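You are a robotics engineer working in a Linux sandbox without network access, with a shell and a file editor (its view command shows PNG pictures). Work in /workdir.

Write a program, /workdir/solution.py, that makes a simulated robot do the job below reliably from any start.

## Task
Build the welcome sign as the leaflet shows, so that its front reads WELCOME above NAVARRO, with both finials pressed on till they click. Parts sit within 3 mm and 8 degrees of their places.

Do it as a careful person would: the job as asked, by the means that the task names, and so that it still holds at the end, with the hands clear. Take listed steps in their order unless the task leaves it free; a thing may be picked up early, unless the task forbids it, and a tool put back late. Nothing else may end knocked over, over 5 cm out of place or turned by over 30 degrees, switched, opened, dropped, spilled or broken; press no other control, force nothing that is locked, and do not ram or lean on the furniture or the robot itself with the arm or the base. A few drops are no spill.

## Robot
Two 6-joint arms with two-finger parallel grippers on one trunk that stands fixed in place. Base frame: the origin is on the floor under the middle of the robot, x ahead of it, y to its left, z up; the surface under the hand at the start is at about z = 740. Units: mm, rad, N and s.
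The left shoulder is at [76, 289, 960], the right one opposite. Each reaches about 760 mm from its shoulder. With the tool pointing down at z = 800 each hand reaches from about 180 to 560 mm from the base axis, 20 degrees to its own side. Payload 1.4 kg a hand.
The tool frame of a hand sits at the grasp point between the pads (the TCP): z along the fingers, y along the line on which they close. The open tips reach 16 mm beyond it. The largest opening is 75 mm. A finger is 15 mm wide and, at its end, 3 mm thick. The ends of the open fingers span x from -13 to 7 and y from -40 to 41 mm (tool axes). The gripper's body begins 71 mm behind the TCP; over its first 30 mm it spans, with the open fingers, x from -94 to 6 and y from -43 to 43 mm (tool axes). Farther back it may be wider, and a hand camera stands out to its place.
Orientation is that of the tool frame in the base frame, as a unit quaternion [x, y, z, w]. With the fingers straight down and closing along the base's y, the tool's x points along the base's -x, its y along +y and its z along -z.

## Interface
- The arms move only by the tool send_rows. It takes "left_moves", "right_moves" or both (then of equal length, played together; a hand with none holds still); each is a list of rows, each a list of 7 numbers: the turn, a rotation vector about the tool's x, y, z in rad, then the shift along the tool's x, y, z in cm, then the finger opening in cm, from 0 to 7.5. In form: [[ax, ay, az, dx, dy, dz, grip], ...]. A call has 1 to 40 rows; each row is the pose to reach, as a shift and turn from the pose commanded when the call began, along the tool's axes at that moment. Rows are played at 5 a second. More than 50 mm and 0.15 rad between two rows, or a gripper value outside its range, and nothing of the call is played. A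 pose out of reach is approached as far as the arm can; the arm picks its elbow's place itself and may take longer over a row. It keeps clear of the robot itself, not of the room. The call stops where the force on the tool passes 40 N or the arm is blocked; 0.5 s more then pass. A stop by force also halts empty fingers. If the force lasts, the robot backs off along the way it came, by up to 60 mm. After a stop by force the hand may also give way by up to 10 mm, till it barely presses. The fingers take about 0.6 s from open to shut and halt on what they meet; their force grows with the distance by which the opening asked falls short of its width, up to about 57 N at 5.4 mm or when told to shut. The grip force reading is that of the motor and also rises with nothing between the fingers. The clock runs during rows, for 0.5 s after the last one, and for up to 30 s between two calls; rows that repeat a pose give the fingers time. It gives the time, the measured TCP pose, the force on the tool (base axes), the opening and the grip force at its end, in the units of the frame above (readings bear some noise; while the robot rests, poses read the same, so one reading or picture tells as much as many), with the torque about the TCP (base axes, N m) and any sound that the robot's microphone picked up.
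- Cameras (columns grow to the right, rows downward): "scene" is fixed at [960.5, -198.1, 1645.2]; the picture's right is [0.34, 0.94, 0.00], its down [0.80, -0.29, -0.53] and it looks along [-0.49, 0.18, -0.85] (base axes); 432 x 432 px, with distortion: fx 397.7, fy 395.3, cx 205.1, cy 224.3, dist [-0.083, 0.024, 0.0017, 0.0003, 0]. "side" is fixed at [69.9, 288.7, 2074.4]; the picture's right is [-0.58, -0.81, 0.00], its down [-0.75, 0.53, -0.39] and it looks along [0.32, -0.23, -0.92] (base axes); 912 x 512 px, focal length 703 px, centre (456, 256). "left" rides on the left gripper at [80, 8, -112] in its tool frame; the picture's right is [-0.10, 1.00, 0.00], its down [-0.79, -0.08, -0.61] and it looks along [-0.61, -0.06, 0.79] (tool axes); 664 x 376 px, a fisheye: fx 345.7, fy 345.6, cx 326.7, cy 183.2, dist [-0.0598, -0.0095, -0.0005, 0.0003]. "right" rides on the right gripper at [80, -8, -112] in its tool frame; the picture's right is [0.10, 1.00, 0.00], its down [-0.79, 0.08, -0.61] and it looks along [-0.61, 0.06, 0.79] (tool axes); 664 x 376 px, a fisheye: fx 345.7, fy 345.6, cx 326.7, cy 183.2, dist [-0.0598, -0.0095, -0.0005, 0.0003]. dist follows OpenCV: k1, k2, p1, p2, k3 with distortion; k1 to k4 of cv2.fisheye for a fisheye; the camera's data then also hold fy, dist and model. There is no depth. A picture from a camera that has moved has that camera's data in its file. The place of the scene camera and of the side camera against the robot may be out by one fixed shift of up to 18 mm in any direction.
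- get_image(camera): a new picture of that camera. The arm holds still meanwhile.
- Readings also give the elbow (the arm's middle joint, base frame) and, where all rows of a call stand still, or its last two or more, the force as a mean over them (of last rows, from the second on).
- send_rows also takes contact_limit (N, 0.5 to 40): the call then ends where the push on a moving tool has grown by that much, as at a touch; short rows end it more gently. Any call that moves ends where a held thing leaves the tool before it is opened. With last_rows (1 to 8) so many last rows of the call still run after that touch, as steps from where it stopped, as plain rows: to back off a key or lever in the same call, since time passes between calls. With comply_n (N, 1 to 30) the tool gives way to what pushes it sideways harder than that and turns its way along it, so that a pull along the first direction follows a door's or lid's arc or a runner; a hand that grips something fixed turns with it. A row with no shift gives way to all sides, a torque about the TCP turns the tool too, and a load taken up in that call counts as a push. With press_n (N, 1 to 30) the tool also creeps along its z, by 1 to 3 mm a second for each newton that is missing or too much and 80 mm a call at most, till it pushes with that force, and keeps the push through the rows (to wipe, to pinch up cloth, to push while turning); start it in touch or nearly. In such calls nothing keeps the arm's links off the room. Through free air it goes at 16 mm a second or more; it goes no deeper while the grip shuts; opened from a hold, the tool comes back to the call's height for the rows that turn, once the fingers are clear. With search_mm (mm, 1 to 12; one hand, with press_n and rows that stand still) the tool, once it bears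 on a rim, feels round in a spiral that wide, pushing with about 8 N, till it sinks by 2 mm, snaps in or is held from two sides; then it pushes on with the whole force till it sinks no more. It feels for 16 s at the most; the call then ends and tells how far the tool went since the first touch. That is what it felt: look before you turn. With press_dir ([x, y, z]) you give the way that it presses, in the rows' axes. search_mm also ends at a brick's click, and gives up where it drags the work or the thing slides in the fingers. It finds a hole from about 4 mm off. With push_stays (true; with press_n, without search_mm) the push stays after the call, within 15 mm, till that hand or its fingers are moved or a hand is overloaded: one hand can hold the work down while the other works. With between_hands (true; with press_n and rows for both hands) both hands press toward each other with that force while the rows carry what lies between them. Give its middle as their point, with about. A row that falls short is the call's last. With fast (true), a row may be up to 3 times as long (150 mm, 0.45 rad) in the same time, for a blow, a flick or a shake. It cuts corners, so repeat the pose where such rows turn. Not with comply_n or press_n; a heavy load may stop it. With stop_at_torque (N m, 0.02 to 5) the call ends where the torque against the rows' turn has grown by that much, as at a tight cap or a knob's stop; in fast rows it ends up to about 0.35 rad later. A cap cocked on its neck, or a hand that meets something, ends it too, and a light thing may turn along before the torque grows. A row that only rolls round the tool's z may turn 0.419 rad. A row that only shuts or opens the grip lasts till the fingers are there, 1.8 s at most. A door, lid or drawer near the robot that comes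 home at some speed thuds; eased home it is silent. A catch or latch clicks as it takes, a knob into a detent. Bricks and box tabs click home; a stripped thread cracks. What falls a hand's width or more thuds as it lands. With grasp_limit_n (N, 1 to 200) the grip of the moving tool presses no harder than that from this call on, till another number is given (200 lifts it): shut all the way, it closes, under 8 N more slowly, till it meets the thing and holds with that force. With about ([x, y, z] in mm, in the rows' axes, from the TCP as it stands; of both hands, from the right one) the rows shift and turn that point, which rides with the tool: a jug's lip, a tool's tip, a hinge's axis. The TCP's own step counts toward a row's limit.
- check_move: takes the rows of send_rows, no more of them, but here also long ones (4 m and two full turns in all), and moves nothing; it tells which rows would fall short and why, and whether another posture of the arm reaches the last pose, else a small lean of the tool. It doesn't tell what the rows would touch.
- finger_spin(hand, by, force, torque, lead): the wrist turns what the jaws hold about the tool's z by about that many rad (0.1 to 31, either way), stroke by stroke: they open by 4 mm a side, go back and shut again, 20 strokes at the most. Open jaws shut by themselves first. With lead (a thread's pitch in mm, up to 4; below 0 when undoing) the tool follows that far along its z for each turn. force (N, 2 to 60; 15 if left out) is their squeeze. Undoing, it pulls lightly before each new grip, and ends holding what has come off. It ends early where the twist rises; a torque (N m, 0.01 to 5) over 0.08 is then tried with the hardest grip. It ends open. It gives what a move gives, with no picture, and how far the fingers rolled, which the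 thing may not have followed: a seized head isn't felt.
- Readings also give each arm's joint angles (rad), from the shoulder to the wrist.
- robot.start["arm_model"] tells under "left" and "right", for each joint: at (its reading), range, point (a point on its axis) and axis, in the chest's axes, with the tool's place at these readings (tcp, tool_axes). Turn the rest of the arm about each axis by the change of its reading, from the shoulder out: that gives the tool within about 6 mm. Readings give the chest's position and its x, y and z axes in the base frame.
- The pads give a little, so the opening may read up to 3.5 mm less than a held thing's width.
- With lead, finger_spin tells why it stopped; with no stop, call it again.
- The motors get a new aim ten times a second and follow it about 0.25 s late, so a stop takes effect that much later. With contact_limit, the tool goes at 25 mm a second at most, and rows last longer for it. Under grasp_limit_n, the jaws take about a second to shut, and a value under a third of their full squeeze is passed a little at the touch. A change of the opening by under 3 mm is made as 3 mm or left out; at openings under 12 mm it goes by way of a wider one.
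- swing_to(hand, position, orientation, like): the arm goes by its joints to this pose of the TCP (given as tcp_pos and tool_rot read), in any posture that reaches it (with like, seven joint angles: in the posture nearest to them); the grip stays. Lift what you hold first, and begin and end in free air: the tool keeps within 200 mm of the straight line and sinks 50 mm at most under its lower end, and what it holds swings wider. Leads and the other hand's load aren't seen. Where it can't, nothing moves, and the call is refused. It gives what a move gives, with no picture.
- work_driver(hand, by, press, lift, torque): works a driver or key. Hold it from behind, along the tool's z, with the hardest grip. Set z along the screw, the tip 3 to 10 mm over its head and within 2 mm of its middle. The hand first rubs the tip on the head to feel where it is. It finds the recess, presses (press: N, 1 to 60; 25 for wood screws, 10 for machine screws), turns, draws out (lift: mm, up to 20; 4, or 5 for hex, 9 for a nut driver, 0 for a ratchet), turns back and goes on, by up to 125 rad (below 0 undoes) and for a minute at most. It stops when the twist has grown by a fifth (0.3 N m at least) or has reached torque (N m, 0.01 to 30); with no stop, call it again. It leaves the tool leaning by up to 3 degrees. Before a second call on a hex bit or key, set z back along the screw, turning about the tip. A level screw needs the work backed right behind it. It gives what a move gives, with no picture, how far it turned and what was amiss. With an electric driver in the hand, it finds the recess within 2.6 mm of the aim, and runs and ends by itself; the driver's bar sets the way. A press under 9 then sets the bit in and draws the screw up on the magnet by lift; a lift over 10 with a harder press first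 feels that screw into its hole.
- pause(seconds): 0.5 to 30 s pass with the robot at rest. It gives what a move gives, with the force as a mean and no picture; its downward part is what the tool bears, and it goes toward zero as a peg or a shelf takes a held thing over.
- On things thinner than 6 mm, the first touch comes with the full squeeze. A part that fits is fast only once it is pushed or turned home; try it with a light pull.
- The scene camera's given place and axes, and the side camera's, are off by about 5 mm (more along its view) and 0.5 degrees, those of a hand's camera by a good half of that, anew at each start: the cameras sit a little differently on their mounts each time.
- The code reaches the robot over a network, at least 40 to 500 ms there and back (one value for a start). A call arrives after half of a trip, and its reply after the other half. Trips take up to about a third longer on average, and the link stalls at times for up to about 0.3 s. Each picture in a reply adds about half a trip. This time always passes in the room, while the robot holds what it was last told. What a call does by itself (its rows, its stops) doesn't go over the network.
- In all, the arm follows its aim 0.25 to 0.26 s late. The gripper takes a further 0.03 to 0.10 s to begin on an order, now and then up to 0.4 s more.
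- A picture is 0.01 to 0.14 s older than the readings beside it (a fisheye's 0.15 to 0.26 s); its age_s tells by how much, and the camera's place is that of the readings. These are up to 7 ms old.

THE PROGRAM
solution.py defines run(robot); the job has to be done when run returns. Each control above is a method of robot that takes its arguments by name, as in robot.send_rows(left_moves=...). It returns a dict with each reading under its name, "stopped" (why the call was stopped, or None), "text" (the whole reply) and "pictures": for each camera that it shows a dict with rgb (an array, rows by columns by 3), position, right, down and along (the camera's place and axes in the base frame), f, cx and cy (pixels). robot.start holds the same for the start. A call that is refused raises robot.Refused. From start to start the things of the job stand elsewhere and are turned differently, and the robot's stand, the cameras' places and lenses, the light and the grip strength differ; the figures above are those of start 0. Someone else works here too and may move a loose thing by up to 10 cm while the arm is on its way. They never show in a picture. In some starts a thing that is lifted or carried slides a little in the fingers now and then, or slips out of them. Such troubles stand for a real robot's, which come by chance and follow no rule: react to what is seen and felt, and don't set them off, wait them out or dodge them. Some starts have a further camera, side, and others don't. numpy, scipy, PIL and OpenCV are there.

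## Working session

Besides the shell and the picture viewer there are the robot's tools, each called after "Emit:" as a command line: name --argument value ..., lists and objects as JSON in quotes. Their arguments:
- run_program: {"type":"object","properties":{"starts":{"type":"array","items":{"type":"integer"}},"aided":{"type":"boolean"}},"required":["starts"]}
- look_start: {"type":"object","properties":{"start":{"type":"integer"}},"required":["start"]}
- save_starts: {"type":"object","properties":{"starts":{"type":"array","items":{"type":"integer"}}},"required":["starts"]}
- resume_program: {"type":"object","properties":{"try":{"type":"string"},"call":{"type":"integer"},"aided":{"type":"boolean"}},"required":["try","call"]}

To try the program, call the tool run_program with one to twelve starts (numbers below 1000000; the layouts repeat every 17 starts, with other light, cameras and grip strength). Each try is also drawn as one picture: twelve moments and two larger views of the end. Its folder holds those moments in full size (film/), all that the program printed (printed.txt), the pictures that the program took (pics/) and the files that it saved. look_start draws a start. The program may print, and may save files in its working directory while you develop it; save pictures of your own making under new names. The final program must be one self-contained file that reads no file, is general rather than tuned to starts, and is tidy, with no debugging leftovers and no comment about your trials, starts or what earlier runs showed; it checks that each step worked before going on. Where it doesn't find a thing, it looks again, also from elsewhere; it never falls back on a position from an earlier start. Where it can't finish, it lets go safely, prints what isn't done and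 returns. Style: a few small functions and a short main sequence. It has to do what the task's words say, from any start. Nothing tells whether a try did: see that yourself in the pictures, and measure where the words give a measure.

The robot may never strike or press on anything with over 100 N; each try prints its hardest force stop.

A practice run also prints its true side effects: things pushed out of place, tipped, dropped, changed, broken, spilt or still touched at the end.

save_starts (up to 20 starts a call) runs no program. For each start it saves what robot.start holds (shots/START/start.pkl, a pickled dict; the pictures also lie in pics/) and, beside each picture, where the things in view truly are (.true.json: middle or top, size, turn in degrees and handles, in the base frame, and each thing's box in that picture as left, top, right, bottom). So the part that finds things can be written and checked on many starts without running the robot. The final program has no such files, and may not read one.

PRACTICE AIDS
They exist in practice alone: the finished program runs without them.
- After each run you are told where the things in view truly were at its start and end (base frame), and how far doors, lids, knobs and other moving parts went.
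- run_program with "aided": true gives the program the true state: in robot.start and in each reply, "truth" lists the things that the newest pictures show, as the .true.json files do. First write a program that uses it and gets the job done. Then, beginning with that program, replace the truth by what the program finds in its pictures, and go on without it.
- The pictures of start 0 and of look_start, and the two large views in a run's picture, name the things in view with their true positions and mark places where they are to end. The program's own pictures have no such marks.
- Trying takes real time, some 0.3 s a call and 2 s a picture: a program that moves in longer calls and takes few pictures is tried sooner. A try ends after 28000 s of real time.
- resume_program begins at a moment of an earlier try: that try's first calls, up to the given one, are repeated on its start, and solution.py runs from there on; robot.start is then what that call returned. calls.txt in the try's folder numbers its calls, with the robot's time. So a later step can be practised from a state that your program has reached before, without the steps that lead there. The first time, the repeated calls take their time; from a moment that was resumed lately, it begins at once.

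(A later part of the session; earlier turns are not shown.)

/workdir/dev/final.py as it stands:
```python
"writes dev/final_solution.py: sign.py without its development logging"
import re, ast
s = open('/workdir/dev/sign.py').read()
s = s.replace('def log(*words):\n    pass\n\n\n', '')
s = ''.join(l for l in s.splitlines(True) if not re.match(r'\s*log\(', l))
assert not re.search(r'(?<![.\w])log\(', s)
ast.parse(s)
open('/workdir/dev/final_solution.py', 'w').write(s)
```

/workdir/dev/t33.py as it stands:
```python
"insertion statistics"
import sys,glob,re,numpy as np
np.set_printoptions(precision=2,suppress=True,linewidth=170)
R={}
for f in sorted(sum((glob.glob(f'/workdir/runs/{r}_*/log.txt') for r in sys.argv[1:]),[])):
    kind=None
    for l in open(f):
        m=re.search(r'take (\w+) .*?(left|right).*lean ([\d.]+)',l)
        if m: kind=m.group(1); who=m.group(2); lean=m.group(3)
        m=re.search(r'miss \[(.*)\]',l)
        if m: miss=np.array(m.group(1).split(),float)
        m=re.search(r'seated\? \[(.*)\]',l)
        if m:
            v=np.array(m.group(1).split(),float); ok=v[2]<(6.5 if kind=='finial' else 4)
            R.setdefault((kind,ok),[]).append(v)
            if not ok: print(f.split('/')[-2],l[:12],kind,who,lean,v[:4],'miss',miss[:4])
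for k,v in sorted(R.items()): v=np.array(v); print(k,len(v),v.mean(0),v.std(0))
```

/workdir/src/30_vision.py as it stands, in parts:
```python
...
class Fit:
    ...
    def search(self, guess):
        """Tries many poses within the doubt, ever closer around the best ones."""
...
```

```bash
cd /workdir/runs; grep -E "sight (rail|base) " 030_start*/log.txt | python3 -c "
import sys,re,numpy as np
for l in sys.stdin:
    v=np.array(re.search(r'sight \w+ \[([^\]]*)\]',l).group(1).split(),float)
    if abs(v[2])>3.8 or float(l.split()[-2])<.62: print(l.strip()[4:130].replace('/log.txt',''))
"; awk '/^\[5(4[0-9]|5[0-2]) /' 030_start28/log.txt | grep -v settled | cut -c1-120; cd ../dev; python3 t33.py 030; grep -h peck ../runs/030*/log.txt | grep -v "peck \[0. 0. 0. 0.\]" | cut -c1-100
```

```text
start23:[665 1490s]    sight rail [ 0.3   1.7  -4.98  0.81 -0.34  0.89] 0.83 107
start27:[559 1294s]    sight rail [ 1.06  2.45 -5.52  0.81 -0.53  0.11] 0.84 112
start28:[552 1226s]    sight rail [ 1.71  1.45 -8.55  1.17 -0.45  0.23] 0.84 122
start30:[345 903s]    sight rail [-6.12 -8.98 -8.52  0.68 -0.32  1.55] 0.22 357
[540 1201s]    seated? [ 3.03 -1.45  7.56  0.23 -0.34 -0.15]
[543 1205s]    sight letter E [-1.41 -2.86  1.44 -0.91  0.27 -0.22] 0.65 48
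[543 1205s]    sight rail [ 0.48  0.26 -2.37  1.64 -0.21 -0.15] 0.89 148
[543 1205s]    miss [-2.6  -1.65  9.99 -3.04 -0.09 -0.28]
[545 1209s]    sight letter E [ 1.52  2.71 -1.17  1.03 -0.27  0.31] 0.88 48
[545 1209s]    sight rail [-1.15 -2.7  -2.57  0.06 -0.14  0.14] 0.70 134
[545 1209s]    miss [ 2.26  2.54 -0.84  2.42 -0.38  0.28]
[547 1212s]    sight letter E [-0.09  0.13 -0.12  0.1   0.05 -0.05] 0.90 48
[547 1212s]    sight rail [-0.2  -0.34 -2.68  1.61 -0.21 -0.09] 0.84 134
[547 1212s]    miss [-0.45  0.72 -0.12 -1.34  0.23 -0.39]
[548 1220s]    seated? [ 0.84  0.02 -2.59 -0.16 -0.31  0.03]
[552 1226s]    sight rail [ 1.71  1.45 -8.55  1.17 -0.45  0.23] 0.84 122
[552 1226s]    sight letter E [-1.68 -2.56  5.83  1.24 -0.42  0.29] 0.88 56
[552 1226s]    sits letter E [-1.68 -2.56  5.83  1.24 -0.42  0.29]
[552 1226s] TROUBLE the letter E does not sit right
030_start24 [431 975s]   letter right 30.12 [3.34 0.24 9.28 0.73] miss [-1.21 -0.89 -1.57  1.34]
030_start28 [540 1201s]  letter right 14.99 [ 3.03 -1.45  7.56  0.23] miss [ 1.17 -1.12 -1.48  1.78]
030_start30 [196 479s]   letter right 25.13 [ 4.64 -3.36  8.02 -0.28] miss [-0.32 -0.52 -0.32 -0.37]
('finial', np.True_) 16 [-0.17 -0.39  1.33 -0.18  0.02  0.  ] [0.67 0.53 0.48 0.16 0.15 0.1 ]
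('letter', np.False_) 3 [ 3.67 -1.52  8.29  0.23 -0.55 -0.04] [0.7  1.47 0.73 0.41 0.15 0.1 ]
('letter', np.True_) 113 [ 0.11 -0.82 -1.59 -0.14  0.07 -0.07] [0.7  1.09 0.99 0.22 0.18 0.15]
('post', np.True_) 16 [ 0.27 -1.79 -0.62 -0.19  0.06 -0.04] [0.48 0.8  0.81 0.17 0.11 0.14]
('rail', np.True_) 8 [-0.03 -1.53 -0.24 -0.29 -0.02  0.13] [0.53 0.56 0.7  0.2  0.13 0.16]
[311 809s]    peck [0.  1.9 0.  0. ] [36.04 28.57]
[312 814s]    peck [ 0.  -1.9  0.   0. ] [24.87 25.26]
[285 595s]    peck [0.  0.  0.  1.9] [24.48 22.25]
[284 730s]    peck [0.  1.9 0.  0. ] [22.57 21.84]
```

```bash
cd /workdir; ls; wc -l src/*.py; cat dev/build.sh
```

```text
dev
pics
runs
shots
solution.py
src
start0
tmp
  148 src/10_geometry.py
  219 src/20_parts.py
  233 src/30_vision.py
   39 src/33_read.py
  159 src/35_find.py
  169 src/40_arm.py
   97 src/45_calibrate.py
  244 src/50_scene.py
  210 src/60_plan.py
  285 src/70_moves.py
  136 src/80_main.py
 1939 total
#!/bin/bash
cd /workdir/src; python3 - <<'PY'
import glob
open('/workdir/dev/sign.py','w').write('\n\n'.join(open(f).read().strip('\n')+'\n' for f in sorted(glob.glob('[0-9]*.py'))))
PY
python3 /workdir/dev/final.py
```

```bash
cd /workdir/src; cat 10_geometry.py 20_parts.py
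```

```text
"""Builds the welcome sign: WELCOME on the rail above NAVARRO on the base.

The arms first calibrate themselves on the sign's base. Every part is then found by fitting
its edges in the hand cameras, before it is taken, while it is held and after it is let go.
Lengths are in mm, poses are 4 x 4 matrices in the robot's base frame.
"""
import contextlib
import copy
import functools
import itertools

import cv2
import numpy as np
from scipy.optimize import least_squares, linear_sum_assignment
from scipy.spatial.transform import Rotation

cv2.setNumThreads(1)

TABLE = 740.0
DICE = np.random.default_rng(0)


class Trouble(Exception):
    """A step did not work out, and is worth another try."""


class Stuck(Exception):
    """The job cannot be taken further."""


def log(*words):
    pass


# ---------------------------------------------------------------- poses

def pose(R=np.eye(3), p=(0, 0, 0)):
    M = np.eye(4)
    M[:3, :3], M[:3, 3] = R, p
    return M


def shift(x=0.0, y=0.0, z=0.0):
    return pose(p=(x, y, z))


def turn(x=0.0, y=0.0, z=0.0):
    """A turn given as a rotation vector in degrees."""
    return pose(cv2.Rodrigues(np.radians([x, y, z]))[0])


def nudge(step):
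    """The pose for a shift (mm) and a rotation vector (degrees)."""
    return shift(*step[:3]) @ turn(*step[3:6])


def step_of(M):
    return np.r_[M[:3, 3], Rotation.from_matrix(M[:3, :3]).as_rotvec(degrees=True)]


def inv(M):
    return np.linalg.inv(M)


def apply(M, points):
    return np.asarray(points, float) @ M[:3, :3].T + M[:3, 3]


def unit(v):
    return v / np.maximum(np.linalg.norm(v, axis=-1, keepdims=True), 1e-9)


def heading(M):
    """The direction of a pose's x axis on the table, in degrees."""
    return np.degrees(np.arctan2(M[1, 0], M[0, 0]))


def tilt(M):
    return np.degrees(np.arccos(np.clip(M[2, 2], -1, 1)))


def level(M, z):
    """The pose set upright at a height."""
    return shift(*M[:2, 3], z) @ turn(z=heading(M))


def blend(A, B, t):
    """The pose a share t of the straight way from A to B."""
    spin = step_of(inv(A) @ B)[3:] * t
    return pose((A @ turn(*spin))[:3, :3], A[:3, 3] + (B[:3, 3] - A[:3, 3]) * t)


def aim(position, yaw=0.0, lean=0.0):
    """A tool pose that points down and leans outward, toward the direction yaw."""
    return shift(*position) @ turn(z=yaw) @ turn(y=180 - lean)


def ramp(x, low, high):
    return np.clip((x - low) / (high - low), 0, 1)


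# ---------------------------------------------------------------- kinematics

UPPER_ARM, FOREARM, FOREARM_BEND = 264.0, np.hypot(245, 60), np.degrees(np.arctan2(60, 245))
WRIST, REACH, CRANK = 74.0, 166.2, 44.0
JOINT_LOW = np.array([-110, -85, FOREARM_BEND + 14, -86, -85, -115])
JOINT_HIGH = np.array([110, 115, 170, 86, 85, 115])


def hinge(axis, degrees):
    """Turns about the x, y or z axis (0, 1 or 2), for one angle or many."""
    i, j, angle = (axis + 1) % 3, (axis + 2) % 3, np.radians(degrees)
    M = np.zeros(np.shape(angle) + (4, 4))
    M[..., i, i] = M[..., j, j] = np.cos(angle)
    M[..., j, i], M[..., i, j], M[..., axis, axis], M[..., 3, 3] = np.sin(angle), -np.sin(angle), 1, 1
    return M


LINKS = ((2, shift(20)), (1, shift(z=UPPER_ARM) @ turn(y=-90)), (1, shift(245, 0, 60)), (1, shift(WRIST)),
         (2, np.eye(4)), (0, shift(REACH, 0, -CRANK) @ turn(y=90)))


def forward(side, q):
    """Tool poses for joint angles in degrees (one set or many); side is 1 for the left arm, -1 for the right."""
    M = shift(60, 300 * side, 960)
    for joint, (axis, link) in enumerate(LINKS):
        M = M @ hinge(axis, q[..., joint]) @ link
    return M


def inverse(side, M):
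    """Joint angles for tool poses (one or many); a pose too far away gives a stretched arm."""
    x, y, z, p = (M[..., :3, i] for i in range(4))
    wx, wy, wz = np.moveaxis(p - REACH * z - CRANK * x - [60, 300 * side, 960], -1, 0)
    swing = np.arctan2(wy, wx)
    out = np.stack([np.cos(swing), np.sin(swing), 0 * swing], -1)
    across = np.cross([0, 0, 1], out)
    yaw = np.arcsin(np.clip((z * across).sum(-1), -1, 1))
    pitch = np.arctan2(-z[..., 2], (z * out).sum(-1))
    up = out * np.sin(pitch)[..., None] + np.cos(pitch)[..., None] * [0, 0, 1]
    roll = np.arctan2((y * up).sum(-1), -(x * up).sum(-1))
    r, h = np.hypot(wx, wy) - 20 - WRIST * np.cos(pitch), wz + WRIST * np.sin(pitch)
    bend = np.arccos(np.clip((r * r + h * h - UPPER_ARM ** 2 - FOREARM ** 2) / (2 * UPPER_ARM * FOREARM), -1, 1))
    lift = np.arctan2(r, h) - np.arctan2(FOREARM * np.sin(bend), UPPER_ARM + FOREARM * np.cos(bend))
    elbow = bend + np.radians(FOREARM_BEND)
    return np.degrees(np.stack([swing, lift, elbow, pitch - lift - elbow + np.pi / 2, yaw, roll], -1))


# ---------------------------------------------------------------- the parts

OUTLINE, CREASE, HOLE = range(3)
COLOURS = WHITE, WOOD, PALE, BRASS, GREEN, BLACK = range(6)
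PITCH, SLOT, SLOT_DEPTH, POST_X, ROW_Y = 38.0, (32.8, 16.8), 12.0, 150.0, 34.0
TENON, SHOULDER, POST_TOP, PIN, PIN_END = 15.0, 81.0, 116.0, 4.9, 13.0
BALL, BALL_Z, COLLAR, COLLAR_Z = 12.2, 25.0, 10.8, 12.0
FINGER = ((16, -2, 3), (0, -15, 5.7), (-11, -22, 7.6), (-45, -45, 23), (-72, -70, 36))  # z, back edge's x, thickness


def edge_rows(points, along, inward, kind, colour):
    """Edge samples as rows: point, direction, way into the face beside it, kind, colour of that face."""
    rows = np.empty((len(points), 11))
    rows[:, :3], rows[:, 3:6], rows[:, 6:9], rows[:, 9], rows[:, 10] = points, along, inward, kind, colour
    return rows


def line(a, b, inward, kind, colour, gap=3.0):
    a, b = np.array(a, float), np.array(b, float)
    length = np.linalg.norm(b - a)
    share = np.linspace(1.5 / length, 1 - 1.5 / length, int(np.clip(length / gap, 3, 45)))
    return edge_rows(a + share[:, None] * (b - a), (b - a) / length, inward, kind, colour)


def circle(count):
    angle = np.arange(count) * 2 * np.pi / count
    return np.c_[np.cos(angle), np.sin(angle), 0 * angle], np.c_[-np.sin(angle), np.cos(angle), 0 * angle]


def skin(centre, half, gap):
    """Points on the surface of a box."""
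    grid = np.array(list(itertools.product(*(np.linspace(-1, 1, int(2 * h / gap) + 2) for h in half))))
    return centre + grid[np.abs(grid).max(1) == 1] * half


def outside(beyond):
    """The distance from a solid, given how far points lie beyond its faces along each axis; below 0 within it."""
    return np.linalg.norm(np.maximum(beyond, 0), axis=-1) + np.minimum(beyond.max(-1), 0)


class Box:
    def __init__(self, size, centre, colour):
        self.half, self.centre, self.colour = np.array(size) / 2, np.array(centre, float), colour
        self.points = skin(self.centre, self.half, 14)

    def distances(self, points):
        return outside(np.abs(points - self.centre) - self.half)

    def edges(self, eye):
        rows = []
        for (i, j), si, sj in itertools.product(((0, 1), (0, 2), (1, 2)), (-1, 1), (-1, 1)):
            one, other, along = np.eye(3)[i] * si, np.eye(3)[j] * sj, np.eye(3)[3 - i - j] * self.half
            middle = self.centre + (one + other) * self.half
            facing = unit(eye - middle) @ np.c_[one, other]
            if facing.max() > 0 and not 0 < facing.min() < 0.08:
                inward = -other if facing[0] > facing[1] else -one
                rows.append(line(middle - along, middle + along, inward, int(facing.min() > 0), self.colour))
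        return np.vstack(rows)


class Rod:
    """A cylinder along z."""

    def __init__(self, radius, low, high, colour, x=0.0, y=0.0):
        self.radius, self.colour = radius, colour
        self.half = np.array([0.7 * radius, 0.7 * radius, (high - low) / 2])
        self.centre = np.array([x, y, (low + high) / 2])
        self.points = np.vstack([circle(8)[0] * radius + [x, y, z] for z in np.linspace(low, high, 3)])

    def distances(self, points):
        x, y, z = np.moveaxis(points - self.centre, -1, 0)
        return outside(np.stack([np.hypot(x, y) - self.radius, np.abs(z) - self.half[2]], -1))

    def edges(self, eye):
        eye, up = eye - self.centre, self.half * [0, 0, 1]
        out, along = circle(20)
        near = (unit(eye - out * self.radius) * out).sum(1)
        rows = []
        for end in (-up, up):
            cap_seen = (eye - end) @ end > 0
            keep = (near < -0.2) if cap_seen else (near > 0.2)
            inward = -out[keep] if cap_seen else -unit(end)
            rows.append(edge_rows(self.centre + end + out[keep] * self.radius, along[keep], inward, OUTLINE, self.colour))
        spread = np.arccos(min(self.radius / max(np.hypot(*eye[:2]), 1e-6), 1))
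        for angle in np.arctan2(eye[1], eye[0]) + np.array([-spread, spread]):
            rim = np.array([np.cos(angle), np.sin(angle), 0]) * self.radius
            rows.append(line(self.centre + rim - up, self.centre + rim + up, -unit(rim), OUTLINE, self.colour, 2))
        return np.vstack(rows)


class Ball:
    def __init__(self, radius, z, colour):
        self.radius, self.colour = radius, colour
        self.half, self.centre = np.full(3, 0.62 * radius), np.array([0, 0, z])
        self.points = self.centre + unit(skin(0, np.ones(3), 2)) * radius

    def distances(self, points):
        return np.linalg.norm(points - self.centre, axis=-1) - self.radius

    def edges(self, eye):
        way = unit(eye - self.centre)
        first = unit(np.cross(way, [0.3, 0.5, 0.8]))
        out, along = (v @ np.array([first, np.cross(way, first), way]) for v in circle(48))
        return edge_rows(self.centre + out * self.radius, along, -out, OUTLINE, self.colour)[out[:, 2] > -0.33]


def square_hole(x, y, size):
    corners = np.array([(-1, -1, 0), (1, -1, 0), (1, 1, 0), (-1, 1, 0)]) * [*size, 0] / 2 + [x, y, 0]
    return np.vstack([line(a, b, unit((a + b) / 2 - [x, y, 0]), HOLE, WOOD)
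                      for a, b in zip(corners, np.roll(corners, -1, 0))])


def round_hole(x, radius):
    out, along = circle(16)
    return edge_rows(out * radius + [x, 0, 0], along, out, HOLE, WOOD)


class Shape:
    """A part's solids and the holes in its top. x runs along the rows, y to the sign's back, z up.

    A picture of the part shows at least the share least of its edges.
    """

    def __init__(self, name, solids, holes=(), symmetry=1, least=0.58):
        self.name, self.solids, self.holes, self.least = name, solids, list(holes), least
        self.points = np.vstack([solid.points for solid in solids])
        self.turns = np.array([turn(z=360 * i / symmetry) for i in range(symmetry)])

    def edges(self, eye):
        return np.vstack([solid.edges(eye) for solid in self.solids] + (self.holes if eye[2] > 0 else []))


class Fingers:
    """The outer edges and the ends of the wide open fingers, in the tool frame."""
    solids = []

    def edges(self, eye):
        rows = []
        for s in (-1, 1):
            end, knee, root = np.array([(6.5, 40.5, 15), (6.7, 45, -11.3), (7.1, 50.8, -26)]) * [1, s, 1]
            rows += [line(end, knee, [0, -s, 0], OUTLINE, BLACK, 1.5), line(knee, root, [0, -s, 0], OUTLINE, BLACK, 1.5),
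                     edge_rows(np.tile([6.5, 38.3 * s, 16], (4, 1)), [0, 1, 0], [0, 0, -1], OUTLINE, BLACK)]
        return np.vstack(rows)


def post_solids(x=0.0, y=0.0, z=0.0):
    return [Box((23.7, 23.7, SHOULDER - TENON), (x, y, z + (SHOULDER + TENON) / 2), WOOD),
            Box((15.6, 15.6, TENON), (x, y, z + TENON / 2), WOOD), Rod(PIN, z + SHOULDER, z + POST_TOP, PALE, x, y)]


BASE = Shape("base", [Box((344, 116, 24), (0, 0, -12), WOOD)],
             [square_hole(PITCH * i, -ROW_Y, SLOT) for i in range(-3, 4)]
             + [square_hole(x, ROW_Y, (16.4, 16.4)) for x in (-POST_X, POST_X)])
RAIL = Shape("rail", [Box((344, 32, 22), (0, 0, -11), WOOD)],
             [square_hole(PITCH * i, 0, SLOT) for i in range(-3, 4)] + [round_hole(x, 5.5) for x in (-POST_X, POST_X)], 2)
BLOCK = Shape("letter", [Box((31.8, 15.8, 45.8), (0, 0, 23), WHITE)])
POST = Shape("post", post_solids(), symmetry=4, least=0.6)
FINIAL = Shape("finial", [Ball(BALL, BALL_Z, BRASS), Rod(COLLAR, 0, COLLAR_Z, BRASS)], symmetry=24, least=0.48)
HOLDER = Shape("holder", [Box((140, 70, 24), (0, 0, 12), PALE)])
BASE_WITH_POSTS = Shape("base", BASE.solids + post_solids(-POST_X, ROW_Y, -TENON) + post_solids(POST_X, ROW_Y, -TENON))
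RAIL_WITH_PINS = Shape("rail", RAIL.solids + [Rod(PIN, 0, PIN_END, PALE, x) for x in (-POST_X, POST_X)], RAIL.holes[:7])


class Part:
    """A part and where it is: on its own, or against the part or the arm that holds it."""

    def __init__(self, shape, where, scores=None):
        self.shape, self.scores, self.letter, self.clicked, self.support = shape, scores, "", False, 0
        self.put(where)

    def put(self, where, host=None):
        self.host, self.local = host, inv(host.pose) @ where if host else where

    @property
    def pose(self):
        return self.host.pose @ self.local if self.host else self.local

    @property
    def middle(self):
        return apply(self.pose, middle_of(self.shape))

    def along_with(self, shape, where):
        """The part as it would stand if the one of that shape, in which it may sit, stood at this pose."""
        rider = copy.copy(self)
        if isinstance(self.host, Part):
            rider.host = Part(shape, where) if self.host.shape.name == shape.name else self.host.along_with(shape, where)
        return rider

    def __str__(self):
        return f"{self.shape.name} {self.letter}".strip()


def middle_of(shape):
    return shape.solids[0].centre if shape.solids else np.zeros(3)


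def blocked(points, eye, parts):
    """Which of the points are hidden from the eye by these parts."""
    hidden = np.zeros(len(points), bool)
    for part in parts:
        into = inv(part.pose)
        start, way = apply(into, eye), (points - eye) @ into[:3, :3].T + 1e-9
        for solid in part.shape.solids:
            ends = (solid.centre - start + np.array([[[-1]], [[1]]]) * (solid.half - 0.3)) / way
            enter, leave = ends.min(0).max(1), ends.max(0).min(1)
            hidden |= (enter < leave) & (enter < 1) & (leave > 0)
    return hidden


def distances(points, part):
    """How far each of the points lies outside a part."""
    local = apply(inv(part.pose), points)
    return np.min([solid.distances(local) for solid in part.shape.solids], axis=0)


def resting(shape, facing=np.eye(4)):
    """The pose of a part that rests on the origin, turned that way."""
    points = apply(facing, shape.points)
    return shift(*-(points.min(0) + points.max(0))[:2] / 2, -points[:, 2].min()) @ facing
```

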